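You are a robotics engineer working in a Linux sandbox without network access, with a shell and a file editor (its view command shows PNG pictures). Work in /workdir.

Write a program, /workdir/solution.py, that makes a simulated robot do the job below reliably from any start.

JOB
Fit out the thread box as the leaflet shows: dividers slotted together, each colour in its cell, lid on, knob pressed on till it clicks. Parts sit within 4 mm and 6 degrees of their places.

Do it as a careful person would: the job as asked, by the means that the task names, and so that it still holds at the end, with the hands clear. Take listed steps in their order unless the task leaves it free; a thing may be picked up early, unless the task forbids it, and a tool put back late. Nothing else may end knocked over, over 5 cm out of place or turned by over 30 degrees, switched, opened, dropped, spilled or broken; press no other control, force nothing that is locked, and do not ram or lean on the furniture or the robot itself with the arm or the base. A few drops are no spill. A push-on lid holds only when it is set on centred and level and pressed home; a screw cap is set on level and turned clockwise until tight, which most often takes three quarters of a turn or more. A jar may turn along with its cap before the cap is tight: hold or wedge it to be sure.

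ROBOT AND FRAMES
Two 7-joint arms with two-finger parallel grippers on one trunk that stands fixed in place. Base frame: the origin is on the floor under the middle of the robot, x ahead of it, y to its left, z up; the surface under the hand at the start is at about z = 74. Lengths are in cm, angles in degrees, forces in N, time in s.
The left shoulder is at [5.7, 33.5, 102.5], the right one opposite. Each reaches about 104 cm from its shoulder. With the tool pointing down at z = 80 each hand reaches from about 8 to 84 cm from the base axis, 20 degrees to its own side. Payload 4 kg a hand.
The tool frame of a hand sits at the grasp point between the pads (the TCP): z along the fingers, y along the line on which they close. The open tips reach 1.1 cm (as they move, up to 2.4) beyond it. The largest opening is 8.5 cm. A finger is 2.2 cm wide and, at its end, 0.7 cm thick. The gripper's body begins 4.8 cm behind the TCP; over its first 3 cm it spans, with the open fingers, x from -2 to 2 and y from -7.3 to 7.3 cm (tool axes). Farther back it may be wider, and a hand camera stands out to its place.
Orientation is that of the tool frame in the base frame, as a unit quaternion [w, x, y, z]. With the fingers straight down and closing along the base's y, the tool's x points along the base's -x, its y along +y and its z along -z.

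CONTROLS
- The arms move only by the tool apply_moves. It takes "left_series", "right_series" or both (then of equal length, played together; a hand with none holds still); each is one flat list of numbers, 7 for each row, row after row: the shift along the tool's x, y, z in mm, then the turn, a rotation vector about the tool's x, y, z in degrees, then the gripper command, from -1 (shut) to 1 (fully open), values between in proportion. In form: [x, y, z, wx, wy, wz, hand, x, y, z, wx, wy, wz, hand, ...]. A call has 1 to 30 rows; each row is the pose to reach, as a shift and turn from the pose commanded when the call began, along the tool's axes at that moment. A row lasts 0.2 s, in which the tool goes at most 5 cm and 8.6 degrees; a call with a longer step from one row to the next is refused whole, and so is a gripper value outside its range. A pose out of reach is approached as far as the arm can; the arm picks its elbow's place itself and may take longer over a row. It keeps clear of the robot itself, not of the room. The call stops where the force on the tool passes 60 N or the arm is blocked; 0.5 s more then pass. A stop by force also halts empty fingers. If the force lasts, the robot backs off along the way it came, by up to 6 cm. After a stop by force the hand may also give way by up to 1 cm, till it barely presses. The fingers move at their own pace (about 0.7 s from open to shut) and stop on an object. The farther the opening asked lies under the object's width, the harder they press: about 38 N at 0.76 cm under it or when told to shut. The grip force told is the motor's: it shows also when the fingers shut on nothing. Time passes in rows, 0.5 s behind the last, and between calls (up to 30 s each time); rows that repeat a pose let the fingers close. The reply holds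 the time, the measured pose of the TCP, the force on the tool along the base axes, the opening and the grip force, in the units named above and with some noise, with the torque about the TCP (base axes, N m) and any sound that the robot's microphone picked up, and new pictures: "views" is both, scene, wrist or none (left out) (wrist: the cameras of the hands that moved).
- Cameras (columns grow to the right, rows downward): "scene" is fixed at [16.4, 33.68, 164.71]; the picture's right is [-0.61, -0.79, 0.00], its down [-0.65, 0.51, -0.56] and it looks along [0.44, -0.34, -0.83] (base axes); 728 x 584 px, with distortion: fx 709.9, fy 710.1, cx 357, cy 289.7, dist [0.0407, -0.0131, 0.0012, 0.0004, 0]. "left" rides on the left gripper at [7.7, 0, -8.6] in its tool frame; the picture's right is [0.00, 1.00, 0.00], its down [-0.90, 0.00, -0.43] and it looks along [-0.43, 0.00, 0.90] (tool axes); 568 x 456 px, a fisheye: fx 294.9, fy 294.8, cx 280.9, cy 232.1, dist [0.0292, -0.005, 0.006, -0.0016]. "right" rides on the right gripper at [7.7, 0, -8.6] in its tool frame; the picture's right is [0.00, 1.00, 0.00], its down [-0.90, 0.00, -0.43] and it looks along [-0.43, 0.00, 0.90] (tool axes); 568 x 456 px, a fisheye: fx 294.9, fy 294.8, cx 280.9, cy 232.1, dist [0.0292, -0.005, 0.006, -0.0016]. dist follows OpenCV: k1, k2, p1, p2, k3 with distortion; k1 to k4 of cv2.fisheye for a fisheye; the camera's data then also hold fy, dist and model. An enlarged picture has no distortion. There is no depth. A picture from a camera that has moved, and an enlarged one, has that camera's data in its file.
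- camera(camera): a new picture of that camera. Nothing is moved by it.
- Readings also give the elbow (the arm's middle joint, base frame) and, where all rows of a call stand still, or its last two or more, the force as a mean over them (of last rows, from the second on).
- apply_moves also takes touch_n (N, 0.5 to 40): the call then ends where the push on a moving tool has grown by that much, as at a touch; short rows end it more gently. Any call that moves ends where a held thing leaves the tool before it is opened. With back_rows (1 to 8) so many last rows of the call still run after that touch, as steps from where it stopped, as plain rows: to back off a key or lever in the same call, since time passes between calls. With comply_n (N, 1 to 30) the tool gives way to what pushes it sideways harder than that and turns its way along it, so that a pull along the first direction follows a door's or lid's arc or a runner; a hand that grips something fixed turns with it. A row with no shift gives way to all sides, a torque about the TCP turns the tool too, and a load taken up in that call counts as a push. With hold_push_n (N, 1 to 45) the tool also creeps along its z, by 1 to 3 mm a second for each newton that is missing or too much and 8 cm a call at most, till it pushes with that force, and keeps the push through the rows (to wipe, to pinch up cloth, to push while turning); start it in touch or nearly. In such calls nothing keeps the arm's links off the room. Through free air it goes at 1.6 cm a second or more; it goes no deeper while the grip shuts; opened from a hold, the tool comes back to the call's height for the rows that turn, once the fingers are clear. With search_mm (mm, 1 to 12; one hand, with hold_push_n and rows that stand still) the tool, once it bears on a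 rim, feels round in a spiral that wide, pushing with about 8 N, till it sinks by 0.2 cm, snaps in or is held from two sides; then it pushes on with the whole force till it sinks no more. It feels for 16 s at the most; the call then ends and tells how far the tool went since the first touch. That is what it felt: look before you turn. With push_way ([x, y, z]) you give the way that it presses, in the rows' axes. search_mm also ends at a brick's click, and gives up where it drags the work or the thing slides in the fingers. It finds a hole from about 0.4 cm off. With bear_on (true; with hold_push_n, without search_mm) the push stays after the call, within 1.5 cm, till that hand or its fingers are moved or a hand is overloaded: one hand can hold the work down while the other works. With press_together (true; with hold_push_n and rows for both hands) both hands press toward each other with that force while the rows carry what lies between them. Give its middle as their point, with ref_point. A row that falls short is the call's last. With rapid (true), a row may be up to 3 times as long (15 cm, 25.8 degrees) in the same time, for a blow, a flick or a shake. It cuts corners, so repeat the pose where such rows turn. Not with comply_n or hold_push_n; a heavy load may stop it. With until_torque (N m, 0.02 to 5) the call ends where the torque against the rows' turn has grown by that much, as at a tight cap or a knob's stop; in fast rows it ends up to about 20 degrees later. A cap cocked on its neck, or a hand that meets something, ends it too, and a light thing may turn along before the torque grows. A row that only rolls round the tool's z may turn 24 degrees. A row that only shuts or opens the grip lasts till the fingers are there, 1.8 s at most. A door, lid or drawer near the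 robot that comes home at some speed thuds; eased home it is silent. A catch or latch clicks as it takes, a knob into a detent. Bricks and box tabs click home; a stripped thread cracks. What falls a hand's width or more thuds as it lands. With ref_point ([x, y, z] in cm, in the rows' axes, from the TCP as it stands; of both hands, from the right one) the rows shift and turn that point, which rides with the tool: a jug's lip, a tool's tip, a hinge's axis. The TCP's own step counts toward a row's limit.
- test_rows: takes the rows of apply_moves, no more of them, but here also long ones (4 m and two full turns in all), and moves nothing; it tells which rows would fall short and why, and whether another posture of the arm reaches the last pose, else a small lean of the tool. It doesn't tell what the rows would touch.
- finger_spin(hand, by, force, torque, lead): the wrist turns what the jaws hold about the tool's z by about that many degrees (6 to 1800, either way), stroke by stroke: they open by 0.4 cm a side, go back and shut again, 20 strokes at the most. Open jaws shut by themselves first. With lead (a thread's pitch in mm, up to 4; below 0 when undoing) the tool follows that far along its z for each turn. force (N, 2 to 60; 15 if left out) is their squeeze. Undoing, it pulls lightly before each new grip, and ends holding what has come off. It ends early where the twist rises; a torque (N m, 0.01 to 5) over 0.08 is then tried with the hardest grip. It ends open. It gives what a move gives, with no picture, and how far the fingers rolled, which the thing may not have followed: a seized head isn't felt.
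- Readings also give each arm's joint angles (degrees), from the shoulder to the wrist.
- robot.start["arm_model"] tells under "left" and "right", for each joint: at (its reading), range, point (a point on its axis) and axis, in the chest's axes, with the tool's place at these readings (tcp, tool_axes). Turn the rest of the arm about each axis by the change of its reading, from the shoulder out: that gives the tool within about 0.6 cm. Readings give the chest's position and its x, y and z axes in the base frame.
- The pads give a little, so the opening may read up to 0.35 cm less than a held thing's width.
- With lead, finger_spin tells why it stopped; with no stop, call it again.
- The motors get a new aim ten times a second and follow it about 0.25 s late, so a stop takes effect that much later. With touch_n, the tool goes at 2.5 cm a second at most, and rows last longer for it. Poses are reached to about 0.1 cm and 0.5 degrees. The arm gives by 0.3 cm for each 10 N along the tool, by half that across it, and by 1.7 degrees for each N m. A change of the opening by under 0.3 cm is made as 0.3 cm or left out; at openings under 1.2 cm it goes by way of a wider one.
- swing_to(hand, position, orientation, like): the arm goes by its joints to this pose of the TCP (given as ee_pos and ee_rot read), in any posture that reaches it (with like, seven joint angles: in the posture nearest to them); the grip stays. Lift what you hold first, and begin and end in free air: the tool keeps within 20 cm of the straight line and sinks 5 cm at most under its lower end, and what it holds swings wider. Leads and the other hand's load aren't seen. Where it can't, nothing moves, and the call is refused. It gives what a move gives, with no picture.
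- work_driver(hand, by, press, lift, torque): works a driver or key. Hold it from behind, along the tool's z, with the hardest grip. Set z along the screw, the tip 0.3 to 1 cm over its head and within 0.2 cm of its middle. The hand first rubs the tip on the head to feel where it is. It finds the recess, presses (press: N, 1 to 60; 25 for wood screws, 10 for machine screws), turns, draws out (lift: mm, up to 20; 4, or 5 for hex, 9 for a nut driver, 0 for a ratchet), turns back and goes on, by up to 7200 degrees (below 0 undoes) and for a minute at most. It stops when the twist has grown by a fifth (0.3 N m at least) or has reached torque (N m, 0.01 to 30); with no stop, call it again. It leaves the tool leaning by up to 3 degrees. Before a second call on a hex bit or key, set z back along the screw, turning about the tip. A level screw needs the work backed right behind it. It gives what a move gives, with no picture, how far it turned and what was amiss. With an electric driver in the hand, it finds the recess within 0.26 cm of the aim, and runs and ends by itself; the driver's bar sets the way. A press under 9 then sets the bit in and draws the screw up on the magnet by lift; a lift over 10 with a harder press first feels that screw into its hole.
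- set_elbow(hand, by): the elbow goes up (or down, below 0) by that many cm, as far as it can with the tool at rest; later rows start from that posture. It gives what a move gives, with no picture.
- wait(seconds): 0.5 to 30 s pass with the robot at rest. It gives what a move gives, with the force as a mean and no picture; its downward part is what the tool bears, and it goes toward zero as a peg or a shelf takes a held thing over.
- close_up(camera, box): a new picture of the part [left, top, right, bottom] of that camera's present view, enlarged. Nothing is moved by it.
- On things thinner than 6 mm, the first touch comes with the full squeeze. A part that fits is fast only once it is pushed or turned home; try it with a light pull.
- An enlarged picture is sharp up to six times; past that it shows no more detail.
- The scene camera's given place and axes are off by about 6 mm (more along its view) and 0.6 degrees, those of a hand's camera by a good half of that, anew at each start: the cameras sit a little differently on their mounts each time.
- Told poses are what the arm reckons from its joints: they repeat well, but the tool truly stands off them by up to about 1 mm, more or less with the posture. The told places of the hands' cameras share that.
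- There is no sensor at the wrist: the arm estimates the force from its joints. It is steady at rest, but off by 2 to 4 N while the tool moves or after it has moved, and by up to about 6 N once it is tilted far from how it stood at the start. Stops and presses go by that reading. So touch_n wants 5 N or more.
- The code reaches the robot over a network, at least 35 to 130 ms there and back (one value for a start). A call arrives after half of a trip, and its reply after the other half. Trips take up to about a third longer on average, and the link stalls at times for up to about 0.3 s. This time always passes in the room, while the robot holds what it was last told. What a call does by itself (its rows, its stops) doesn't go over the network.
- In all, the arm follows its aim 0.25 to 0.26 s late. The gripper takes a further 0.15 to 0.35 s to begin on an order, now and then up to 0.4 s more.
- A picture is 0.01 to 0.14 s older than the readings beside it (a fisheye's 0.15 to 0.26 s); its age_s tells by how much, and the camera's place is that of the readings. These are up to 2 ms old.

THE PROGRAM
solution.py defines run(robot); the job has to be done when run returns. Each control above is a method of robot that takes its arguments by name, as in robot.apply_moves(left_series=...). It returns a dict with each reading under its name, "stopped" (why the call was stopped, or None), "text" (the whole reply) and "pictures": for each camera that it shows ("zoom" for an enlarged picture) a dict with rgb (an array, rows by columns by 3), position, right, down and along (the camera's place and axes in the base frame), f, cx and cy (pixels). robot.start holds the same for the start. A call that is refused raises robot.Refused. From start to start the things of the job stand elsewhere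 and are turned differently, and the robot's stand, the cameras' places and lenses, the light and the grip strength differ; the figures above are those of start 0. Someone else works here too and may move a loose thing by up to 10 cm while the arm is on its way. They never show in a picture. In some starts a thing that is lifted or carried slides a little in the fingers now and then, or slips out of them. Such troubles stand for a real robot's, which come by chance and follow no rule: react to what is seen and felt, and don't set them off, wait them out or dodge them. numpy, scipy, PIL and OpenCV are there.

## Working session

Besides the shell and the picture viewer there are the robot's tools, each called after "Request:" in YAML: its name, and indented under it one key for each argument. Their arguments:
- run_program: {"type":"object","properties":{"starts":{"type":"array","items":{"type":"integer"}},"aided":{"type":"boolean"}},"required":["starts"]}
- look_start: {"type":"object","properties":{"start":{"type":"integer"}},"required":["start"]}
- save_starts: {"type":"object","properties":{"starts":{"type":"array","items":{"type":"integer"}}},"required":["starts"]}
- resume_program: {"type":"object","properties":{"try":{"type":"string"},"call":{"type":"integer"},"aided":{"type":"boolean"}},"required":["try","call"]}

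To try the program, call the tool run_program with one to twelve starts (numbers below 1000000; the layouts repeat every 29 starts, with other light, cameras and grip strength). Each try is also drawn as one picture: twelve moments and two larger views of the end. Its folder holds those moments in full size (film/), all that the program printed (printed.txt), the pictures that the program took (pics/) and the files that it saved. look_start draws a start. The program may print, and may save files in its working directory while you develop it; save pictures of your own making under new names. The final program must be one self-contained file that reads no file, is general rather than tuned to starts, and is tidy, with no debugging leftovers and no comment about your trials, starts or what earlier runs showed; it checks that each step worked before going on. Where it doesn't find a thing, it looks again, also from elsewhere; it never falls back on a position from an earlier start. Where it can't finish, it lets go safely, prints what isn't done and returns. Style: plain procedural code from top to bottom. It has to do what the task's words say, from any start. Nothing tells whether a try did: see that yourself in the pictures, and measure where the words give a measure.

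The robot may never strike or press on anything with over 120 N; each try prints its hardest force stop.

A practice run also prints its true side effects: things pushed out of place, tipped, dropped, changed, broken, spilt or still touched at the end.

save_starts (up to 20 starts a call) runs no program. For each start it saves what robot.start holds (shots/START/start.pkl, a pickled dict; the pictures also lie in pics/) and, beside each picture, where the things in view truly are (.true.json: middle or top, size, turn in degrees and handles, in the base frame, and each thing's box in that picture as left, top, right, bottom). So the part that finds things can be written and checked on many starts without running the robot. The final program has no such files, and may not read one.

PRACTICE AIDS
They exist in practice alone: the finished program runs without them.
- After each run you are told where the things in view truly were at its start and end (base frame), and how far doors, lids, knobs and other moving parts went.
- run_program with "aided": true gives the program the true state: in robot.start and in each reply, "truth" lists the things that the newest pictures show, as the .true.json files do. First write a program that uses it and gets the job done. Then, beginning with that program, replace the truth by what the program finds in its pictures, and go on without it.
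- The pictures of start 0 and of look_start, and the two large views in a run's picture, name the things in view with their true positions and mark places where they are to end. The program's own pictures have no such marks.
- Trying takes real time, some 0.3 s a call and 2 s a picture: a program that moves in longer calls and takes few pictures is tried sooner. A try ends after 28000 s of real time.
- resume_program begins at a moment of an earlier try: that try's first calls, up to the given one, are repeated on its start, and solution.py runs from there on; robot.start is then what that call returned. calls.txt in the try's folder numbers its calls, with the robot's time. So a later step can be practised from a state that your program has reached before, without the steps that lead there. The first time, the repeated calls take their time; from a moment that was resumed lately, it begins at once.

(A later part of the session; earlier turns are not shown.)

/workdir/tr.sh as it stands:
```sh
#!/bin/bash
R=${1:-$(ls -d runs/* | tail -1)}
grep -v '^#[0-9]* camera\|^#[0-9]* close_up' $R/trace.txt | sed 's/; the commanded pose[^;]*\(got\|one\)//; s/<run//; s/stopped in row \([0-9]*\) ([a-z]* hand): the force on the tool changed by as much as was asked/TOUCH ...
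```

View /workdir/runs/018_start11/film.png

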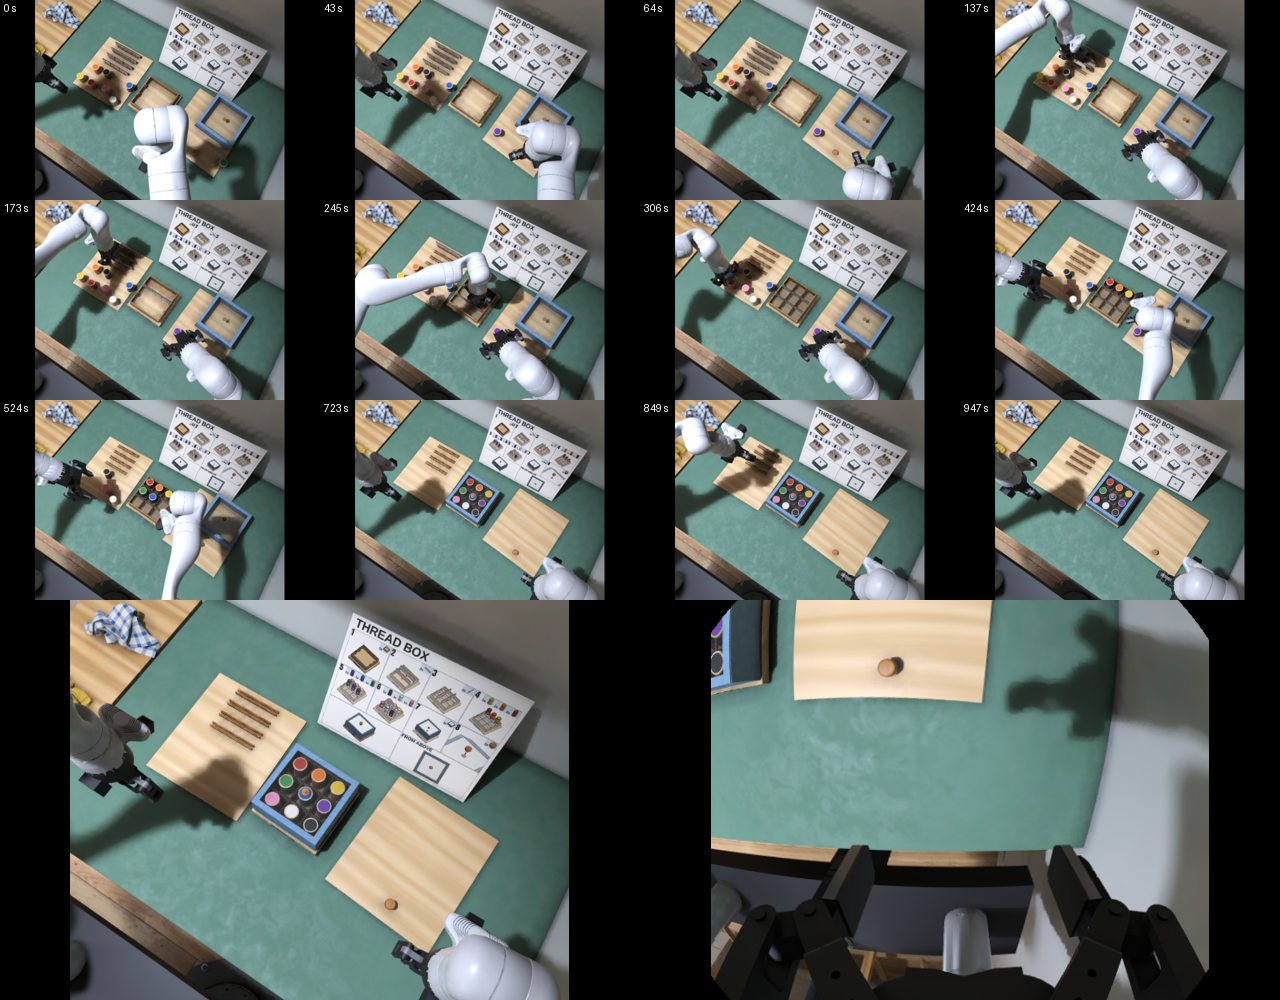

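```bash
cd /workdir; tail -qn1 runs/018*/trace.txt; ./tr.sh runs/018_start11 | cut -c1-250 | awk '/PLAN lid/{f=1} f' | grep -v survey | head -30
```

```text
END 913 s 76 cpu
END 1186 s 103 cpu
END 1051 s 97 cpu
PLAN lid right cost 1.4 final True from lid [ 73.36 -25.64  78.28] y84.3 t0.2
#344 t669 set_opening<take r n4  p[50.47, -12.27, 100.4] y-120p-30r0 F[-2.6, -1.4, -2.7] g1.98 q[46, 17, 44, 107, -48, 53, -96] e-24 d[ 0.1 -0.1  0. ][0. 0. 0.]  
#345 t671 travel<close_in r n8  p[55.88, -15.46, 96.94] y-87p-19r-15 F[-3.1, -1.7, -0.4] g1.98 q[36, 26, 39, 99, -47, 55, -60] e-23 d[-0.3 -0.5  0. ][-0.2  0.1  0.2]  
#346 t674 travel<close_in r n8  p[63.5, -19.81, 92.2] y-35p1r-18 F[-1.4, -1.0, -3.0] g1.98 q[23, 37, 29, 85, -38, 56, -16] e-24 d[ 0.3 -0.4  0.6][ 0.  -0.  -0.1]  
#347 t676 travel<close_in r n7  p[69.63, -23.28, 88.26] y5p10r-8 F[-1.4, -0.7, -1.4] g1.98 q[16, 47, 23, 70, -29, 58, 17] e-25 d[0.1 0.4 0.3][ 0.  -0.1 -0.4]  
#348 t678 travel<close_in r n7  p[73.49, -25.65, 85.67] y30p10r-0 F[-3.3, -1.0, -1.1] g1.98 q[12, 54, 18, 58, -22, 62, 37] e-27 d[-0.1 -0.9 -0.9][ 0.2  0.3 -0.1]  
   refit [349] OK ev0.61 moved0.10 lid [ 73.35 -25.72  78.28] y84.3 t0.3
#350 t679 lower<close_in r n2 {'touch_n': 8} p[73.48, -25.55, 86.22] y30p10r0 F[0.8, -2.9, -1.6] g1.98 q[12, 54, 19, 58, -22, 63, 37] e-26 d[-0.4  0.6 -0.2][-0.3 -0.2  0.3]  
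   refit [351] OK ev0.61 moved0.11 lid [ 73.38 -25.72  78.18] y84.2 t0.2
#352 t680 close_in<take r n1  p[73.52, -25.57, 85.96] y30p10r0 F[-2.6, -2.0, -1.3] g1.98 q[12, 54, 19, 58, -22, 62, 37] e-26 d[-0.1  0.4  0.3][-0.2 -0.1 -0. ]  
#353 t682 lower<take r n7 {'touch_n': 8} p[73.58, -25.65, 83.75] y30p10r-0 F[-1.9, -1.5, -2.5] g1.98 q[12, 55, 18, 59, -22, 60, 37] e-26 d[ 0.5 -0.4  0.2][ 0.2  0.1 -0.1]  
#354 t684 set_opening<take r n4  p[73.58, -25.65, 83.75] y30p10r-0 F[-2.0, -1.6, -2.2] g0.48 q[12, 55, 18, 59, -22, 60, 38] e-26 d[0. 0. 0.][0. 0. 0.]  
#355 t686 rise<take r n8  p[73.56, -25.63, 92.4] y30p10r-0 F[-2.3, -1.7, -2.0] g0.48 q[12, 51, 20, 52, -22, 72, 35] e-27 d[-0.2  0.2  0.2][-0.  0.  0.]  
STEP at 355
#356 t688 travel<put r n6  p[68.88, -7.26, 92.31] y31p10r0 F[-0.8, -2.2, -4.0] g0.48 q[30, 50, 20, 53, -19, 69, 19] e-17 d[ 0.4 -0.4 -0.7][-0.2 -0.1 -0.1]  
#357 t690 travel<put r n6  p[65.02, 7.44, 92.45] y33p10r-0 F[-3.2, -1.5, -3.3] g0.48 q[41, 56, 21, 40, -19, 75, 6] e-10 d[-0.6 -0.   0.9][ 0.2 -0.2  0.2]  
   refit [358, 359] OK ev0.42 moved0.13 box [65.05  7.31 76.8 ] y-93.1 t0.0
   hold [358, 359] ev0.52>0.55 d[ 0.02 -0.01  0.01][-0.06  0.08 -0.18] before lid [64.89  7.37 86.89] y87.1 t0.3 after lid [64.89  7.39 86.89] y87.2 t0.4
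#360 t693 lower<set_down r n9 {'touch_n': 8} p[65.17, 7.42, 89.42] y33p10r-0 F[-2.4, -1.7, -1.9] g0.48 q[41, 58, 21, 43, -19, 72, 6] e-10 d[-0.4  0.5 -0.4][ 0.1 -0.1  0.1]  
#361 t697 lower<set_down r n13 {'touch_n': 10} p[65.22, 7.32, 85.15] y32p9r-0 F[-2.0, -3.3, 0.0] g0.48 q[41, 60, 20, 46, -19, 67, 6] e-10 d[ 0.1 -0.5  1.4][-0.2  0.3 -0.3]  
#362 t698 set_opening<put r n4  p[65.21, 7.33, 85.05] y32p9r-0 F[-1.4, -2.1, -0.3] g1.6 q[41, 60, 20, 46, -19, 67, 6] e-9 d[-0.1  0.1 -1. ][0. 0. 0.]  
#363 t700 rise<put r n2  p[65.21, 7.33, 86.5] y32p9r-0 F[-1.9, -1.7, -1.7] g1.6 q[41, 59, 20, 45, -19, 68, 6] e-10 d[0.  0.  0.2][-0.  0.  0.]  
   refit [364, 365] OK ev0.26 moved0.54 box [65.31  7.78 76.8 ] y-93.3 t0.0 | err[0.41 0.38 0.  ] y-93.0 t0
   refit [364, 365] OK ev0.39 moved0.49 lid [65.47  7.32 79.4 ] y86.3 t0.5 | err[ 0.57  0.02 -0.2 ] y-94.0 t0
STEP at 365
#366 t701 travel<watch_box l n2  p[50.79, 27.3, 100.41] y120p-30r-0 F[-1.3, -1.4, 0.1] g8.51 q[-47, 21, -48, 104, -14, 48, -108] e44 d[-0.1  0.2  0.1][0.3 0.2 0.1]  
PLAN lid right cost 2.5 final True from lid [65.47  7.32 79.4 ] y86.3 t0.5 | err[ 0.57  0.02 -0.2 ] y-94.0 t0
#367 t704 set_opening<take r n4  p[65.2, 7.34, 86.47] y32p9r-0 F[-2.3, -1.8, -1.6] g1.98 q[41, 59, 20, 45, -19, 68, 6] e-10 d[0. 0. 0.][0. 0. 0.]  
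#368 t705 travel<close_in r n2  p[65.62, 7.42, 86.3] y30p10r-0 F[-2.1, -2.6, -1.4] g1.98 q[41, 60, 21, 45, -19, 68, 4] e-10 d[ 0.2 -0.1 -0. ][0.1 0.2 0.2]  
   refit [369] OK ev0.56 moved0.55 lid [65.02  7.2  79.67] y86.5 t0.3 | err[ 0.12 -0.1   0.07] y-94.0 t0
```

```bash
cd /workdir; ./tr.sh runs/018_start11 | cut -c1-200 | awk '/^#369|refit \[369/{f=1} f' | grep -v survey | head -10; echo; ./tr.sh runs/018_start19 | cut -c1-330 | awk '/PLAN green/{f=1} f' | grep -v 'survey\|close_in\|^     [a-fh-z]' | head -24
```

```text
   refit [369] OK ev0.56 moved0.55 lid [65.02  7.2  79.67] y86.5 t0.3 | err[ 0.12 -0.1   0.07] y-94.0 t0
#370 t706 lower<close_in r n4 {'touch_n': 8} p[65.16, 7.37, 87.67] y30p10r-0 F[-2.6, -2.2, -2.1] g1.98 q[41, 58, 21, 45, -19, 69, 4] e-10 d[-0.4  0.9  0.4][-0.1 -0.3  0. ]  
   refit [371] OK ev0.55 moved0.04 lid [65.    7.22 79.7 ] y86.5 t0.5 | err[ 0.1  -0.08  0.1 ] y-94.0 t0
#372 t708 close_in<take r n1  p[65.23, 7.28, 87.41] y30p10r-1 F[-1.5, -1.5, -1.4] g1.98 q[41, 59, 20, 45, -19, 69, 4] e-10 d[ 0.4 -0.4 -0.5][ 0.1  0.1 -0. ]  
#373 t709 lower<take r n6 {'touch_n': 8} p[65.18, 7.26, 85.24] y30p10r-1 F[-2.7, -1.7, -1.4] g1.98 q[42, 60, 22, 47, -21, 67, 5] e-9 d[-0.1 -0.6 -0.2][ 0.1  0.1 -0. ]  
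#374 t711 set_opening<take r n4  p[65.18, 7.26, 85.27] y30p10r-1 F[-2.3, -1.3, -0.9] g0.48 q[42, 60, 22, 47, -21, 67, 5] e-9 d[0.  0.  0.3][0.1 0.  0. ]  
#375 t713 rise<take r n6  p[65.12, 7.28, 90.67] y30p10r-0 F[-2.6, -2.4, -2.1] g0.0 q[41, 57, 22, 42, -20, 74, 4] e-10 d[ -0.6   0.2 -17.8][-0.1 -0.1 -0. ] stopped in row 5 (right hand): the held thing
SETBACK the lid slipped out of the fingers
#376 t715 travel<park r n8  p[53.65, -13.48, 96.91] y14p4r-2 F[-1.5, -2.1, -0.8] g0.0 q[39, 30, 28, 84, -16, 66, 5] e-20 d[-0.3 -0.3  1. ][ 0.1  0.1 -0.1]  
#377 t718 travel<park r n8  p[44.05, -31.06, 101.94] y0p0r-0 F[-1.6, -1.7, -1.2] g0.0 q[31, 12, 35, 99, -8, 70, 6] e-29 d[ 0.5 -0.6 -0.6][ 0.1 -0.2  0.1]  

PLAN green right cost 1.7 final True from green [ 60.34 -37.25  77.5 ] y0.0 t0.0 | err[0.04 0.05 0.  ] y-109.0 t0 OLD
#206 t414 set_opening<take r n4  p[57.21, -25.37, 100.38] y-120p-30r0 F[1.9, 4.5, -0.8] g5.04 q[17, 24, 36, 96, -49, 65, -82] e-28 d[0.  0.  0.1][0. 0. 0.]  
   refit [211] OK ev0.38 moved0.02 green [ 60.36 -37.25  77.5 ] y0.0 t0.0 | err[0.06 0.05 0.  ] y-109.0 t0
   refit [213] OK ev0.40 moved0.03 green [ 60.35 -37.28  77.5 ] y0.0 t0.0 | err[0.05 0.02 0.  ] y-109.0 t0
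#215 t428 lower<take r n6 {'touch_n': 8} p[60.03, -37.61, 81.32] y45p15r-0 F[0.9, 3.8, -0.4] g5.04 q[-10, 41, 4, 96, -25, 38, 77] e-38 d[-0.2 -0.4 -0.2][ 0.2 -0.2 -0.1]  
#216 t429 set_opening<take r n4  p[60.03, -37.61, 81.36] y45p15r-0 F[0.8, 3.8, 0.1] g3.44 q[-10, 41, 4, 96, -25, 38, 77] e-38 d[0.  0.  0.4][0. 0. 0.]  
#217 t432 rise<take r n8  p[60.02, -37.53, 89.92] y45p15r0 F[1.2, 3.6, -2.4] g0.0 q[-8, 34, 6, 91, -21, 49, 71] e-37 d[-0.1  0.8 -0.3][-0.1 -0.  -0.1] stopped in row 8 (right hand): the held thing left the tool 
SETBACK the green slipped out of the fingers
#218 t434 travel<park r n6  p[51.05, -33.92, 96.57] y20p6r-3 F[-0.4, 3.3, -1.3] g0.0 q[7, 21, 16, 98, -13, 59, 34] e-32 d[-0.5 -0.3 -0.8][ 0.1 -0.  -0.1]  
#219 t436 travel<park r n6  p[44.09, -30.96, 102.08] y0p0r0 F[-0.9, 2.7, -1.6] g0.0 q[19, 12, 19, 99, -4, 70, 2] e-31 d[0.9 0.4 0.8][-0.1 -0.1  0.3]  
#220 t441 travel<park l n26  p[44.02, 31.04, 102.03] y-0p0r0 F[-0.7, -0.8, -1.1] g8.51 q[-47, 28, -75, 97, 28, 77, -32] e48 d[0.2 0.4 0.3][ 0.   0.  -0.1]  
#234 t468 set_opening<open_wide r n4  p[44.09, -30.96, 102.09] y0p0r0 F[-0.8, 2.1, -0.7] g8.51 q[19, 12, 19, 99, -4, 70, 2] e-31 d[ 0.  -0.1  0. ][0. 0. 0.]  
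STOCK [] missing; wall -60.508525536991016
     green [ 60.41 -37.22  77.49] y-0.0 t0.0 | err[ 0.01  0.08 -0.01] y-109.0 t0 OLD ev0.43
STEP at 252
#253 t504 travel<watch_box l n14  p[51.14, 21.53, 101.16] y67p-9r13 F[-0.6, -0.6, -0.4] g8.51 q[-34, 27, -59, 95, 14, 58, -90] e44 d[-0.2  0.   0.4][ 0.1  0.  -0.2]  
#254 t507 travel<watch_box l n13  p[57.02, 13.68, 100.4] y120p-30r0 F[0.1, -0.7, -2.2] g8.51 q[-23, 29, -46, 94, 0, 43, -135] e42 d[ 0.1 -0.4 -0. ][ 0.1  0.1 -0.1]  
PLAN green right cost 1.7 final True from green [ 60.41 -37.22  77.49] y-0.0 t0.0 | err[ 0.01  0.08 -0.01] y-109.0 t0 OLD
#255 t511 set_opening<take r n4  p[44.01, -30.88, 102.0] y-0p0r0 F[-0.2, 2.8, -1.0] g5.04 q[-4, 12, -8, 98, 2, 70, -6] e-34 d[-0.1  0.   0.4][0. 0. 0.]  
#257 t514 tuck_elbow<travel r n0 {'by': 15} p[53.0, -34.59, 92.8] y25p8r-3 F[0.6, 4.0, -0.3] g5.04 q[-15, 26, -12, 98, -1, 52, 29] e-38  
#259 t517 tuck_elbow<travel r n0 {'by': 15} p[60.13, -37.48, 85.55] y45p15r-0 F[0.5, 3.6, -0.6] g5.04 q[-20, 38, -12, 92, -7, 42, 60] e-42  
   refit [260] OK ev0.39 moved0.10 green [ 60.51 -37.26  77.5 ] y-0.0 t0.0 | err[0.11 0.04 0.  ] y-109.0 t0
   refit [262] OK ev0.40 moved0.01 green [ 60.49 -37.26  77.5 ] y-0.0 t0.0 | err[0.09 0.04 0.  ] y-109.0 t0
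#264 t522 lower<take r n7 {'touch_n': 8} p[60.17, -37.55, 81.31] y45p15r0 F[-0.5, 3.1, -1.1] g5.04 q[-20, 42, -13, 95, -7, 35, 61] e-43 d[-0.3 -0.  -0.3][ 0.1 -0.3 -0.3]  
```

```bash
cd /workdir; ./tr.sh runs/018_start19 | cut -c1-260 | awk '/PLAN lid/{f=1} f' | grep -v 'survey\|travel\|^     [a-jm-z]' | head -70
```

```text
PLAN lid right cost 1.4 final True from lid [ 77.69 -40.54  78.2 ] y88.4 t0.1 | err[0.09 0.06 0.  ] y178.0 t0 OLD
#446 t855 set_opening<take r n4  p[57.0, -25.31, 100.36] y-120p-30r0 F[0.5, 4.6, -0.6] g1.96 q[7, 22, 21, 96, -43, 61, -87] e-32 d[ 0.  -0.1  0.1][0. 0. 0.]  
   refit [450] OK ev0.56 moved0.08 lid [ 77.67 -40.6   78.2 ] y88.3 t0.1 | err[ 0.07 -0.   -0.  ] y178.0 t0
#451 t864 lower<close_in r n2 {'touch_n': 8} p[77.85, -40.51, 86.27] y0p10r0 F[1.0, 4.0, -2.4] g1.96 q[-4, 59, 8, 44, -8, 67, 10] e-36 d[0.1 0.7 1.1][ 0.  -0.2  0.2]  
   refit [452] OK ev0.56 moved0.03 lid [ 77.68 -40.58  78.18] y88.4 t0.1 | err[ 0.08  0.02 -0.02] y178.0 t0
#453 t865 close_in<take r n1  p[77.8, -40.7, 85.81] y-0p10r0 F[0.7, 3.4, -2.2] g1.96 q[-4, 60, 8, 43, -8, 67, 10] e-36 d[-0.6 -1.3 -1.3][ 0.1  0.3 -0.3]  
#454 t867 lower<take r n6 {'touch_n': 8} p[77.93, -40.51, 83.82] y-0p10r1 F[0.6, 3.3, -1.6] g1.96 q[-4, 61, 8, 46, -8, 64, 10] e-36 d[0.7 0.6 0.8][-0.3 -0.1 -0.2]  
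#455 t869 set_opening<take r n4  p[78.0, -40.54, 84.12] y0p10r1 F[0.2, 3.0, 0.6] g0.0 q[-4, 61, 8, 45, -8, 64, 10] e-36 d[ 0.7 -0.3  3. ][-0.  -0.2  0.5]  
#456 t871 set_opening<take r n4  p[77.92, -40.5, 83.85] y0p10r1 F[1.1, 2.8, -1.2] g2.0 q[-4, 61, 8, 46, -8, 64, 10] e-36 d[-0.8  0.4 -2.7][0. 0. 0.]  
SETBACK the fingers missed the lid
#475 t911 set_opening<open_wide r n4  p[43.98, -30.96, 102.04] y-0p-0r0 F[0.4, 2.7, -0.4] g8.51 q[9, 12, 7, 98, -1, 70, -2] e-32 d[-0.3  0.2  1.2][0. 0. 0.]  
STOCK [] missing; wall -60.508525536991016
     lid [ 77.72 -40.53  78.21] y88.4 t0.1 | err[0.02 0.07 0.01] y178.0 t0 OLD ev0.56
     knob [ 61.89 -46.27  75.7 ] y-0.0 t0.0 | err[-0.01  0.13 -0.  ] y177.0 t0 OLD ev0.43
STEP at 493
PLAN lid right cost 1.4 final True from lid [ 77.72 -40.53  78.21] y88.4 t0.1 | err[0.02 0.07 0.01] y178.0 t0 OLD
#495 t948 set_opening<take r n4  p[44.06, -30.97, 101.97] y0p0r0 F[0.3, 1.6, -1.2] g2.03 q[5, 12, 2, 98, 0, 70, -2] e-33 d[0. 0. 0.][0. 0. 0.]  
   refit [498] OK ev0.56 moved0.09 lid [ 77.71 -40.6   78.18] y88.3 t0.1 | err[ 0.01 -0.   -0.02] y178.0 t0
#499 t954 lower<close_in r n1 {'touch_n': 8} p[77.94, -40.69, 86.29] y-0p10r0 F[1.7, 1.9, -2.2] g2.03 q[-6, 60, 3, 43, -4, 67, 8] e-37 d[ 0.6 -1.   1.5][ 0.  -0.1 -0.4]  
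   refit [500] OK ev0.55 moved0.06 lid [ 77.7  -40.65  78.22] y88.3 t0.2 | err[ 0.   -0.05  0.02] y178.0 t0
#501 t956 close_in<take r n1  p[77.79, -40.52, 85.86] y0p10r0 F[1.1, 2.6, -3.6] g2.03 q[-5, 60, 3, 44, -4, 67, 8] e-37 d[-1.   1.1 -1.1][ 0.  -0.1  0.2]  
#502 t958 lower<take r n6 {'touch_n': 8} p[77.9, -40.61, 83.73] y0p10r0 F[2.6, 2.3, -2.6] g2.03 q[-6, 61, 3, 45, -4, 64, 8] e-37 d[ 0.1  0.2 -0.4][ 0.  -0.1  0.2]  
#503 t960 set_opening<take r n4  p[77.95, -40.62, 84.09] y0p10r0 F[1.7, 1.8, 1.1] g0.0 q[-6, 61, 3, 45, -4, 65, 8] e-37 d[ 0.5 -0.1  3.6][0. 0. 0.]  
#504 t962 set_opening<take r n4  p[77.93, -40.57, 83.8] y0p10r0 F[1.2, 2.1, -1.9] g2.0 q[-6, 61, 3, 44, -4, 65, 8] e-37 d[-0.2  0.5 -2.9][-0.   0.2 -0. ]  
SETBACK the fingers missed the lid
#523 t1000 set_opening<open_wide r n4  p[44.01, -31.0, 101.92] y0p0r0 F[-0.2, 1.2, -2.2] g8.51 q[4, 12, 2, 98, 0, 70, -2] e-33 d[-0.1 -0.1  0.1][0. 0. 0.]  
STOCK [] missing; wall -60.508525536991016
     lid [ 77.86 -40.61  78.19] y88.6 t0.4 | err[ 0.06  0.09 -0.01] y178.0 t0 OLD ev0.56
     knob [ 61.91 -46.24  75.7 ] y-0.0 t0.0 | err[ 0.01  0.16 -0.  ] y177.0 t0 OLD ev0.43
STEP at 542
PLAN lid right cost 1.4 final True from lid [ 77.86 -40.61  78.19] y88.6 t0.4 | err[ 0.06  0.09 -0.01] y178.0 t0 OLD
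#544 t1039 set_opening<take r n4  p[44.0, -31.0, 101.94] y-0p-0r0 F[1.3, 2.0, -1.1] g2.03 q[-13, 13, -19, 98, 4, 70, -8] e-36 d[0.  0.1 0. ][0. 0. 0.]  
   refit [549] OK ev0.57 moved0.11 lid [ 77.83 -40.68  78.17] y88.4 t0.1 | err[ 0.03  0.02 -0.03] y178.0 t0
#550 t1046 lower<close_in r n1 {'touch_n': 8} p[78.08, -40.65, 86.18] y-0p10r1 F[1.1, 1.5, -1.7] g2.03 q[-10, 61, -13, 42, 12, 68, 1] e-40 d[0.6 0.1 0.5][-0.3 -0.1  0.1]  
   refit [551] OK ev0.56 moved0.01 lid [ 77.84 -40.68  78.18] y88.4 t0.2 | err[ 0.04  0.02 -0.02] y178.0 t0
#552 t1047 close_in<take r n1  p[77.99, -40.66, 85.96] y-0p10r0 F[0.6, 1.6, -1.7] g2.03 q[-11, 61, -13, 42, 12, 68, 1] e-40 d[-0.4 -0.1  0.2][ 0.1 -0.1 -0.2]  
#553 t1049 lower<take r n7 {'touch_n': 8} p[78.03, -40.67, 83.64] y-0p10r0 F[-0.2, 3.3, 0.3] g2.03 q[-11, 62, -13, 44, 12, 65, 1] e-40 d[-0.  -0.2 -1. ][-0.  -0.  -0.2]  
#554 t1051 set_opening<take r n4  p[78.04, -40.66, 83.66] y-0p10r0 F[-0.2, 3.5, 0.5] g0.49 q[-11, 62, -13, 44, 12, 65, 1] e-40 d[0.1 0.1 0.2][-0.   0.   0.1]  
#555 t1053 rise<take r n8  p[78.03, -40.65, 92.44] y-0p10r0 F[1.1, 4.4, -2.8] g0.49 q[-10, 59, -13, 34, 11, 78, 2] e-40 d[-0.1  0.1  0.4][ 0.1 -0.  -0.1]  
STEP at 555
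   refit [559, 560] OK ev0.44 moved0.10 box [71.54 -5.84 76.8 ] y-87.0 t0.0 | err[ 0.04 -0.04  0.  ] y-87.0 t0
   hold [559, 560] ev0.33>0.56 d[ 0.    0.09 -0.16][ 0.17 -0.16 -0.12] before  err[ 0.08  0.09 -0.09] y-177.0 t0 after lid [71.48 -5.81 86.97] y93.3 t0.2 | err[ 0.08 -0.01  0.07] y-177.0 t0
#561 t1061 lower<set_down r n9 {'touch_n': 8} p[71.77, -5.72, 89.29] y5p10r0 F[0.6, 3.1, -2.5] g0.49 q[20, 58, -12, 42, 14, 72, -25] e-21 d[ 0.6 -0.1 -0.1][0.1 0.2 0.4]  
#562 t1064 lower<set_down r n13 {'touch_n': 10} p[71.72, -5.71, 85.07] y4p10r0 F[0.5, 2.2, 1.6] g0.49 q[20, 59, -11, 48, 15, 65, -26] e-21 d[ 0.1 -0.   2.2][-0.1 -0.4 -0.2]  
#563 t1066 set_opening<put r n4  p[71.72, -5.69, 84.85] y4p10r0 F[0.4, 3.2, -0.8] g1.6 q[20, 59, -11, 48, 15, 65, -26] e-21 d[ 0.   0.2 -2.2][0. 0. 0.]  
#564 t1067 rise<put r n2  p[71.73, -5.76, 86.59] y4p10r0 F[-0.1, 2.4, -2.5] g1.6 q[20, 58, -11, 46, 15, 67, -26] e-21 d[ 0.1 -0.7  0.2][ 0.  -0.1  0. ]  
   refit [565, 566] OK ev0.30 moved0.09 box [71.63 -5.82 76.8 ] y-87.3 t0.0
   refit [565, 566] OK ev0.56 moved0.04 lid [71.65 -5.82 79.66] y92.5 t0.2
STEP at 566
#567 t1070 set_opening<open_wide r n4  p[71.72, -5.76, 86.58] y4p10r0 F[-0.1, 2.3, -2.7] g8.51 q[20, 58, -11, 46, 15, 67, -26] e-21 d[-0.1  0.  -0.1][0. 0. 0.]  
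PLAN knob right cost 0.8 final True from knob [ 61.9  -46.34  75.69] y-0.0 t0.0
#582 t1096 set_opening<take r n4  p[62.05, -46.42, 88.1] y-60p0r-0 F[1.4, 2.2, -2.0] g3.92 q[7, 48, 41, 73, -32, 70, -25] e-30 d[-0.1  0.1 -0.3][ 0.1 -0.1  0. ]  
   refit [585] OK ev0.42 moved0.03 knob [ 61.88 -46.32  75.7 ] y-0.0 t0.0
#586 t1104 lower<close_in r n17 {'touch_n': 8} p[61.51, -46.15, 80.33] y-15p15r-0 F[1.3, 3.3, -1.8] g3.92 q[1, 43, 23, 97, -32, 30, 25] e-33 d[0.9 0.4 0.1][ 0.2 -0.1 -0.1]  
   refit [587] OK ev0.36 moved0.07 knob [ 61.9  -46.38  75.7 ] y-0.0 t0.0
#588 t1105 close_in<take r n1  p[61.42, -46.19, 80.12] y-15p15r0 F[1.4, 3.1, -2.7] g3.92 q[2, 44, 23, 97, -32, 30, 26] e-33 d[-0.2  0.7 -0. ][-0.2  0.1  0.1]  
#589 t1107 lower<take r n7 {'touch_n': 8} p[61.46, -46.35, 78.0] y-15p15r0 F[2.6, 3.3, -2.5] g3.92 q[0, 46, 21, 98, -33, 27, 27] e-34 d[ 0.2 -0.9  0.8][-0.3 -0.   0.1]  
#590 t1109 set_opening<take r n4  p[61.47, -46.35, 78.0] y-15p15r0 F[2.7, 3.3, -2.6] g2.36 q[0, 46, 21, 98, -33, 27, 27] e-34 d[0.1 0.  0. ][0. 0. 0.]  
#591 t1111 rise<take r n8  p[61.44, -46.36, 87.26] y-15p15r0 F[1.8, 2.1, -3.3] g2.36 q[5, 38, 29, 94, -28, 40, 22] e-31 d[-0.3 -0.1 -0.3][ 0.   0.1 -0. ]  
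STEP at 591
   refit [594, 595] OK ev0.60 moved0.14 lid [71.51 -5.81 79.64] y92.8 t0.1
   hold [594, 595] ev0.24>0.31 d[-0.07  0.06  0.03][ 0.1  -2.74  0.03] before knob [71.65 -5.77 85.31] y167.2 t0.6 after knob [71.58 -5.82 85.27] y167.3 t3.0
#596 t1117 lower<set_down r n1 {'touch_n': 8} p[70.97, -5.77, 87.38] y-12p18r-0 F[2.1, 2.5, -2.6] g2.36 q[43, 56, 38, 59, -24, 58, -25] e-9 d[-0.3 -1.2 -0.1][ 0.1 -0.1  0.1]  
#597 t1118 lower<set_down r n5 {'touch_n': 7} p[71.05, -5.56, 85.96] y-12p18r-0 F[2.3, 2.3, -0.5] g2.36 q[43, 57, 38, 60, -25, 56, -25] e-9 d[0.5 0.9 2.2][ 0.1 -0.2  0.1]  
#598 t1120 set_opening<put r n4  p[71.05, -5.58, 85.72] y-12p18r-0 F[2.3, 2.7, -3.5] g3.53 q[43, 57, 38, 60, -25, 56, -25] e-9 d[ 0.  -0.2 -2.4][0. 0. 0.]  
#599 t1121 rise<put r n3  p[71.04, -5.59, 88.73] y-12p18r-0 F[1.8, 4.1, -3.7] g3.53 q[43, 55, 38, 58, -24, 60, -26] e-10 d[-0.1 -0.1  0.6][ 0.  -0.  -0.1]  
   refit [600, 601] OK ev0.61 moved0.08 lid [71.58 -5.79 79.61] y92.8 t0.1 | err[-0.02  0.01  0.01] y-177.0 t0
   refit [600, 601] OK ev0.45 moved0.10 knob [71.6  -5.76 83.64] y167.8 t0.5 | err[ 0.   -0.06 -0.06] y178.0 t0
STEP at 601
#602 t1124 set_opening<press_knob r n4  p[71.01, -5.55, 88.69] y-12p18r-0 F[1.7, 4.0, -3.6] g0.0 q[43, 55, 38, 58, -24, 60, -26] e-10 d[-0.3  0.4 -0.4][-0.   0.   0.1]  
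```

```bash
cd /workdir; ./tr.sh runs/018_start19 | cut -c1-260 | awk '/^#602/{f=1} f' | grep -v 'survey\|travel\|^     [c-jm-z]' | head -24; echo; ./tr.sh runs/018_start5 | cut -c1-260 | awk '/PLAN knob/{f=1} f' | grep -v 'survey\|travel\|^     [c-jm-z]' | tail -18
```

```text
#602 t1124 set_opening<press_knob r n4  p[71.01, -5.55, 88.69] y-12p18r-0 F[1.7, 4.0, -3.6] g0.0 q[43, 55, 38, 58, -24, 60, -26] e-10 d[-0.3  0.4 -0.4][-0.   0.   0.1]  
#605 t1129 lower<press_knob r n5 {'touch_n': 6} p[72.03, -5.5, 87.24] y30p10r-0 F[-0.1, 2.2, 2.6] g0.0 q[29, 58, 22, 46, -22, 68, 17] e-16 d[0.2 0.2 3.5][ 0.2 -0.2 -0.1]  
#606 t1132 press_knob<work r n10 {'hold_push_n': 27} p[72.23, -5.42, 87.06] y30p11r0 F[-4.7, -0.5, 26.6] g0.0 q[29, 58, 21, 47, -22, 67, 18] e-16 d[ 2.   0.8 -1.8][ 0.2 -0.8 -0. ]  heard: snap
#607 t1134 press_knob<work r n7  p[72.07, -5.47, 89.41] y30p10r-0 F[0.8, 2.4, -0.8] g0.0 q[29, 58, 21, 44, -21, 72, 16] e-16 d[ -1.6  -0.5 -26.5][-0.3  0.9  0. ]  
   refit [608, 609] OK ev0.61 moved0.11 lid [71.65 -5.76 79.52] y92.7 t0.1
   refit [608, 609] OK ev0.33 moved0.41 knob [71.41 -5.41 83.67] y167.8 t0.4
STEP at 609
#610 t1136 set_opening<open_wide r n4  p[72.05, -5.45, 89.41] y30p10r-0 F[0.7, 2.3, -0.4] g8.51 q[29, 58, 21, 44, -21, 72, 16] e-16 d[-0.2  0.2  0. ][-0.   0.1  0. ]  
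SETBACK the knob is no longer where it was
STOCK [] missing; wall -60.508525536991016
     box [71.54 -5.77 76.8 ] y-86.9 t0.0 ev0.46
     lid [71.69 -5.72 79.67] y92.8 t0.1 ev0.56
     blue [71.48 -5.74 78.9 ] y138.1 t0.0 ev0.41
     black [ 66.44 -11.5   78.9 ] y138.0 t0.0 ev0.39
     knob [82.44 28.52 74.39] y0.1 t53.7 ev0.23
STEP at 656
SETBACK no hand can get at the knob
END 1186 s 103 cpu

#551 t1024 rise<take r n8  p[50.07, -26.82, 87.44] y105p-0r-0 F[0.8, -0.1, -1.2] g2.37 q[6, 30, -3, 101, 2, 49, 95] e-31 d[ 0.4 -0.7  0.7][ 0.  -0.2  0. ]  
STEP at 551
   refit [554, 555] OK ev0.62 moved0.17 lid [63.55 -0.82 79.66] y88.6 t0.2 | err[0.05 0.08 0.06] y89.0 t0
   hold [554, 555] ev0.18>0.28 d[-0.06  0.05 -0.03][ 0.08 -1.79  0.  ] before  err[-0.06  0.13 -0.04] y-118.0 t1 after knob [63.5  -0.92 85.09] y-75.9 t2.0 | err[ 0.    0.08 -0.01] y-118.0 t1
#556 t1031 lower<set_down r n1 {'touch_n': 8} p[63.52, -0.87, 87.49] y103p2r0 F[-0.8, -1.0, 1.1] g2.37 q[27, 56, -3, 47, 1, 76, 74] e-17 d[ 0.4 -0.5  0.7][ 0.1  0.2 -0.2]  
#557 t1032 lower<set_down r n5 {'touch_n': 7} p[63.56, -0.84, 85.98] y103p2r0 F[-0.3, 0.0, 5.9] g2.37 q[27, 57, -3, 48, 1, 74, 74] e-17 d[ 0.8 -0.2  2.1][ 0.1  0.2 -0.3]  
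#558 t1034 set_opening<put r n4  p[63.55, -0.84, 86.0] y103p2r0 F[1.0, 0.2, 1.3] g3.52 q[27, 57, -3, 48, 1, 74, 74] e-17 d[-0.1  0.   0.2][-0.  -0.   0.1]  
#559 t1035 rise<put r n3  p[63.46, -0.76, 88.21] y103p2r0 F[0.9, -0.3, 0.8] g3.52 q[27, 56, -3, 46, 1, 77, 74] e-17 d[-0.9  0.8 -2.7][-0. -0. -0.]  
   refit [560, 561] OK ev0.63 moved0.04 lid [63.51 -0.81 79.65] y88.6 t0.2
   refit [560, 561] OK ev0.34 moved0.11 knob [63.53 -0.77 83.67] y-76.7 t0.2
STEP at 561
#562 t1038 set_opening<press_knob r n4  p[63.47, -0.74, 88.12] y103p1r0 F[0.4, -0.9, -0.4] g0.0 q[28, 56, -3, 46, 1, 77, 74] e-17 d[ 0.1  0.2 -0.9][-0.4 -0.3 -0. ]  
#567 t1046 lower<press_knob r n5 {'touch_n': 6} p[63.49, -0.83, 87.18] y0p-0r-0 F[-0.8, -0.6, 2.6] g0.0 q[34, 57, 16, 46, -14, 78, -22] e-13 d[-0.4 -0.6  3.7][0.2 0.5 0.2] TOUCH5 
#568 t1049 press_knob<work r n10 {'hold_push_n': 27} p[63.56, -0.73, 87.02] y0p0r-0 F[-11.2, -6.7, 27.2] g0.0 q[34, 57, 16, 47, -14, 77, -22] e-13 d[ 0.7  1.  -1.6][ 0.1 -0.5 -0. ]  heard: snap
#569 t1051 press_knob<work r n7  p[63.54, -0.78, 90.08] y0p-0r-0 F[0.1, -0.7, -0.3] g0.0 q[34, 56, 16, 43, -14, 82, -23] e-14 d[ -0.2  -0.5 -19.4][-0.1  0.3  0. ]  
   refit [570, 571] OK ev0.62 moved0.09 lid [63.6  -0.85 79.66] y88.6 t0.2 | err[0.   0.05 0.06] y89.0 t0
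   refit [570, 571] OK ev0.38 moved0.19 knob [63.62 -0.86 83.54] y-76.7 t0.7 | err[ 0.02  0.04 -0.06] y-119.0 t0
END 1051 s 97 cpu
```

```bash
cd /workdir; for s in 5 11 19; do ./tr.sh runs/018_start$s | awk '/PLAN red/{exit} 1' | grep 'refit.*divider\|hold\|thread_in\|lower<press_home' | sed 's/ q\[.*\] e-*[0-9]* d/ d/; s/{.touch_n.: \([0-9]*\)}/T\1/; s/\(first\|second\) \(lower\|upper\) divider \[[^]]*\]/\2/; s/ g0.[0-9]*//' | cut -c1-170 | head -$((s==19?44:22)); echo; done
```

```text
   refit [44] OK ev0.41 moved0.08 lower y89.9 t0.0 | err[ 0.06 -0.09 -0.  ] y-90.0 t0
   refit [46] OK ev0.37 moved0.05 lower y89.6 t0.0 | err[ 0.09 -0.05 -0.  ] y-90.0 t0
   hold [52, 53] ev0.38>0.47 d[ 0.1 -0.   0. ][-0.54  0.24  0.66] before  err[ 0.02 -0.08  0.05] y-92.0 t0 after lower y87.4 t0.4 | err[ 0.02 -0.18  0.07] y-92.0 t0
#54 t141 lower<thread_in l n6 T8 p[67.04, -1.11, 85.21] y-91p16r-0 F[-0.3, 0.2, -0.4] d[ 0.6  0.6 -0.5][-0.1  0.3  0.2]  
#55 t146 thread_in<set_down l n24 T14 p[66.99, -1.13, 82.96] y-91p10r-0 F[1.3, 0.9, -0.9] d[0.1 0.4 0.7][0.1 0.  0.1]  
#56 t148 lower<thread_in l n8 T14 p[67.0, -1.24, 80.43] y-92p10r-0 F[-0.4, 0.3, 2.0] d[ 0.2 -0.7  1.4][ 0.   0.1 -0. ]  
#60 t155 lower<press_home l n5 T38 p[67.01, -1.27, 82.11] y-91p10r-0 F[-0.5, 1.5, 2.7] d[ 0.5 -0.3  3.5][-0.1 -0.1  0.1]  
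   refit [62, 63] OK ev0.36 moved0.06 lower y88.6 t0.0 | err[-0.01 -0.12  0.  ] y-91.0 t0
   refit [67] OK ev0.41 moved0.14 lower y89.9 t0.0 | err[ 0.04 -0.13 -0.  ] y-90.0 t0
   refit [69] OK ev0.34 moved0.06 lower y89.7 t0.0 | err[ 0.06 -0.08 -0.  ] y-90.0 t0
   hold [75, 76] ev0.23>0.47 d[-0.06  0.01  0.14][-0.43 -0.11  0.13] before  err[-0.01 -0.08  0.1 ] y-91.0 t0 after lower y88.7 t0.4 | err[-0.02 -0.02 -0.04] y-91.0 t0
#77 t179 lower<thread_in l n5 T8 p[61.5, -1.03, 85.47] y-91p6r-0 F[0.4, 0.5, -0.9] d[-0.   0.   0.2][ 0.1  0.2 -0.2]  
#78 t184 thread_in<set_down l n24 T14 p[61.54, -1.01, 83.01] y-91p0r-1 F[-0.4, 1.0, 0.2] d[ 0.4  0.4 -0.5][-0.1 -0.5 -0.2]  
#79 t187 lower<thread_in l n8 T14 p[61.51, -1.05, 80.51] y-91p-0r-0 F[2.8, 0.4, 1.0] d[0.1 0.  0.5][ 0.1 -0.1 -0.1]  
#83 t194 lower<press_home l n6 T38 p[61.59, -1.07, 81.97] y-91p-0r-0 F[0.2, 1.0, 5.1] d[ 0.9 -0.3  3.6][ 0.  0. -0.]  
   refit [85, 86] OK ev0.31 moved0.06 lower y88.3 t0.0 | err[0.02 0.01 0.  ] y-92.0 t0
   refit [91] OK ev0.27 moved0.07 upper y-90.1 t180.0 | err[ 0.06 -0.06 -0.  ] y-90.0 t180
   refit [93] OK ev0.35 moved0.08 upper y-90.2 t180.0 | err[ 0.09 -0.13 -0.  ] y-90.0 t180
   hold [99, 100] ev0.36>0.44 d[0.   0.01 0.09][-0.27  0.3   0.39] before  err[0.16 0.02 0.09] y-2.0 t180 after upper y-2.1 t179.5 | err[0.17 0.01 0.01] y-2.0 t180
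#101 t219 lower<thread_in l n5 T8 p[63.81, -3.77, 85.34] y-1p11r0 F[0.4, 0.2, 0.3] d[-0.3  0.5 -0.4][-0.3  0.1  0.1]  
#102 t225 thread_in<set_down l n24 T14 p[63.85, -3.88, 83.04] y-2p5r-1 F[0.7, 0.1, -0.5] d[-0.  -0.6  0.4][ 0.4 -0.2 -0.3]  
#103 t227 lower<thread_in l n8 T14 p[63.86, -3.83, 80.48] y-1p5r-0 F[-1.1, -1.1, 1.7] d[ 0.1 -0.1  0.8][ 0.  -0.   0.1]  

   refit [44] OK ev0.40 moved0.01 lower y90.1 t0.0 | err[ 0.1  -0.03 -0.  ] y-90.0 t0
   refit [46] OK ev0.34 moved0.06 lower y90.0 t0.0 | err[ 0.05  0.   -0.  ] y-90.0 t0
   hold [52, 53] ev0.40>0.51 d[ 0.03 -0.   -0.08][-0.21  0.   -0.11] before  err[ 0.05 -0.04  0.03] y-93.0 t0 after lower y86.9 t0.2 | err[ 0.05 -0.07  0.11] y-93.0 t0
#54 t142 lower<thread_in l n6 T8 p[68.2, 6.85, 85.2] y-93p6r-0 F[-1.4, -2.0, -0.1] d[-0.5  0.4 -0.3][-0.1  0.1 -0. ]  
#55 t147 thread_in<set_down l n24 T14 p[68.28, 6.9, 82.83] y-93p-0r-0 F[-0.2, -1.0, 0.9] d[ 0.3  0.8 -0.1][ 0.3 -0.1  0.3]  
#56 t150 lower<thread_in l n8 T14 p[68.27, 6.78, 80.41] y-93p-0r0 F[-1.7, -2.3, 4.8] d[ 0.2 -0.4  1.7][ 0.   0.2 -0.1]  
#60 t157 lower<press_home l n6 T38 p[68.29, 6.71, 81.95] y-93p-0r-0 F[-2.5, 0.2, 5.8] d[ 0.8 -0.5  3.4][-0.  -0.3  0.1]  
   refit [62, 63] OK ev0.35 moved0.06 lower y87.2 t0.0 | err[-0.01 -0.01  0.  ] y-93.0 t0
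   refit [69] OK ev0.41 moved0.06 lower y89.8 t0.0 | err[ 0.11 -0.09 -0.  ] y-90.0 t0
   refit [71] OK ev0.37 moved0.05 lower y90.1 t0.0 | err[ 0.13 -0.04 -0.  ] y-90.0 t0
   hold [77, 78] ev0.39>0.48 d[-0.03  0.01 -0.07][0.15 0.15 0.09] before  err[-0.    0.01 -0.04] y-93.0 t0 after lower y87.2 t0.2 | err[ 0.   -0.02  0.03] y-93.0 t0
#79 t188 lower<thread_in l n6 T8 p[62.95, 7.52, 85.26] y88p-6r0 F[0.6, -2.6, 1.3] d[ 0.3 -0.   0.3][-0.   0.   0.1]  
#80 t193 thread_in<set_down l n24 T14 p[62.91, 7.52, 82.76] y87p-0r-0 F[-2.4, -1.8, 1.0] d[-0.1 -0.1 -0.9][ 0.   0.3 -0.2]  
#81 t195 lower<thread_in l n7 T14 p[62.89, 7.51, 80.42] y87p-0r0 F[-2.1, -1.5, 1.3] d[-0.3 -0.2  1.7][ 0.1  0.1 -0. ]  
#85 t203 lower<press_home l n6 T38 p[62.98, 7.5, 81.98] y87p-0r0 F[-1.3, -1.4, 5.5] d[0.6 0.3 3.7][-0.  -0.2  0. ]  
   refit [87, 88] OK ev0.38 moved0.10 lower y86.9 t0.0 | err[ 0.09 -0.02  0.  ] y-93.0 t0
   refit [94] OK ev0.35 moved0.08 upper y-89.8 t180.0 | err[ 0.1  -0.03 -0.  ] y-90.0 t180
   refit [96] OK ev0.33 moved0.02 upper y-89.8 t180.0 | err[ 0.11 -0.01 -0.  ] y-90.0 t180
   hold [102, 103] ev0.15>0.45 d[0.12 0.   0.24][-0.21  0.07  0.1 ] before  err[-0.09  0.01  0.24] y-3.0 t180 after upper y-3.4 t179.8 | err[ 0.03 -0.   -0.  ] y-3.0 t180
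#104 t234 lower<thread_in l n5 T8 p[65.02, 4.64, 85.59] y-3p6r-0 F[-1.5, -2.3, 0.1] d[0.1 0.7 0.6][-0.1 -0.1  0.3]  
#105 t239 thread_in<set_down l n24 T14 p[65.02, 4.6, 83.1] y-3p0r-0 F[-0.2, -0.1, 0.4] d[-0.2  0.3 -0.6][-0.1 -0.2 -0.3]  
#106 t242 lower<thread_in l n8 T14 p[65.06, 4.57, 80.66] y-3p-0r-0 F[0.2, 1.2, 3.1] d[ 0.2 -0.   1. ][0.2 0.2 0.2]  

   refit [55] OK ev0.35 moved0.07 lower y90.2 t0.0 | err[ 0.06  0.   -0.  ] y-90.0 t0
   refit [57] OK ev0.33 moved0.12 lower y89.7 t0.0 | err[ 0.18 -0.02 -0.  ] y-90.0 t0
   hold [63, 64] ev0.22>0.50 d[ 0.18 -0.01 -0.04][-0.36 -0.01 -0.11] before  err[-0.03  0.09 -0.06] y-87.0 t0 after lower y92.6 t0.5 | err[-0.02 -0.03  0.09] y-87.0 t0
#65 t165 lower<thread_in l n6 T8 p[74.74, -5.13, 84.84] y-87p46r-0 F[0.7, -1.0, 1.0] d[ 0.4  1.  -0.6][-0.3 -0.   0.3]  
#66 t171 thread_in<set_down l n24 T14 p[74.72, -5.22, 82.62] y-87p40r-0 F[-0.2, 0.0, 1.0] d[ 0.2 -0.3  0.4][0.1 0.1 0. ]  
#67 t173 lower<thread_in l n8 T14 p[74.72, -5.23, 80.16] y-87p40r-0 F[0.2, -0.7, 3.4] d[ 0.2 -0.4  1.8][-0.2  0.1  0. ]  
#71 t180 lower<press_home l n5 T38 p[74.72, -5.27, 82.1] y-87p40r-1 F[-0.4, 0.2, 5.8] d[ 0.2 -0.3  3.5][-0.2 -0.2 -0. ]  
   refit [73, 74] OK ev0.36 moved0.14 lower y93.5 t0.0 | err[0.05 0.04 0.  ] y-87.0 t0
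   refit [79] OK ev0.37 moved0.21 lower y89.8 t0.0 | err[ 0.06 -0.03 -0.  ] y-90.0 t0
   refit [81] OK ev0.44 moved0.06 lower y89.8 t0.0 | err[ 0.11  0.   -0.  ] y-90.0 t0
   hold [87, 88] ev0.35>0.45 d[-0.06 -0.01 -0.1 ][ 0.55 -0.32 -0.16] before  err[-0.04 -0.02 -0.12] y-87.0 t0 after lower y93.1 t0.5 | err[-0.04 -0.04 -0.01] y-87.0 t0
#89 t210 lower<thread_in l n6 T8 p[69.28, -5.58, 85.1] y93p-26r1 F[0.3, -1.2, 0.5] d[-0.4  0.  -0.1][-0.1 -0.   0.1]  
#90 t215 thread_in<set_down l n24 T14 p[69.29, -5.51, 82.77] y93p-20r0 F[-0.8, -2.0, 1.4] d[-0.3  0.6  0.1][-0.4  0.3 -0.2]  
#91 t217 lower<thread_in l n8 T14 p[69.3, -5.56, 80.3] y93p-19r1 F[-2.3, 0.0, 2.4] d[-0.2  0.1  1.4][ 0.2 -0.   0.1]  
#95 t224 lower<press_home l n5 T38 p[69.45, -5.59, 82.15] y93p-20r1 F[-2.2, -1.2, 4.8] d[ 0.7 -0.3  3.1][-0.1 -0.1  0.1]  
   refit [97, 98] OK ev0.35 moved0.11 lower y92.9 t0.0 | err[0.04 0.08 0.  ] y-87.0 t0
   refit [104] OK ev0.39 moved0.29 upper y-89.9 t180.0 | err[ 0.08  0.   -0.  ] y-90.0 t180
   refit [106] OK ev0.35 moved0.08 upper y-89.8 t180.0 | err[ 0.01  0.02 -0.  ] y-90.0 t180
   hold [112, 113] ev0.33>0.41 d[ 0.07  0.   -0.  ][-0.36 -0.18  0.12] before  err[-0.12  0.03  0.05] y3.0 t180 after upper y2.8 t179.7 | err[-0.05  0.03  0.08] y3.0 t180
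#114 t257 lower<thread_in l n5 T8 p[71.54, -8.48, 85.12] y3p31r-0 F[-1.8, -0.1, -0.5] d[ 0.9  0.2 -0.3][ 0.1  0.1 -0.3]  
#115 t262 thread_in<set_down l n24 T14 p[71.46, -8.49, 82.78] y3p25r-0 F[-0.3, -1.4, -1.1] d[ 0.2  0.1 -0.3][-0.1  0.2  0.2]  
#116 t264 lower<thread_in l n8 T14 p[71.4, -8.58, 80.38] y3p25r-0 F[0.0, -0.4, 2.1] d[-0.4 -0.8  1.7][ 0.1 -0.   0.2]  
#120 t271 lower<press_home l n5 T38 p[71.43, -8.63, 82.19] y3p25r-0 F[-0.1, -0.2, 2.6] d[ 0.4 -1.2  3.4][-0.1 -0.  -0. ]  
   refit [122, 123] OK ev0.33 moved0.07 upper y3.2 t180.0
   refit [128] OK ev0.37 moved0.28 upper y-89.7 t180.0
   refit [130] OK ev0.35 moved0.06 upper y-89.9 t180.0
   hold [136, 137] ev0.39>0.43 d[ 0.05 -0.01  0.01][ 0.03 -0.18 -0.3 ] before upper y2.4 t179.9 after second upper divider [71.77 -3.13 84.49] y2.7 t179.8
#138 t300 lower<thread_in l n6 T8 p[71.06, -3.17, 85.16] y2p21r-0 F[-0.1, -0.8, -0.7] d[-0.1 -0.  -0.9][ 0.1 -0.  -0. ]  
#139 t306 thread_in<set_down l n24 T14 p[71.08, -3.14, 82.94] y2p15r-0 F[0.1, -1.1, -0.1] d[0.1 0.3 0.5][0.1 0.2 0.2]  
#140 t308 lower<thread_in l n8 T14 p[71.06, -3.18, 80.39] y2p15r0 F[-1.4, -0.5, 2.4] d[-0.1 -0.1  1. ][-0.4  0.1  0.1]  
#144 t315 lower<press_home l n5 T38 p[71.04, -3.25, 82.16] y2p15r0 F[-0.6, -1.4, 2.8] d[-0.1 -0.4  3.5][ 0.  -0.1  0. ]  
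   refit [146, 147] OK ev0.27 moved0.02 upper y2.5 t180.0
```

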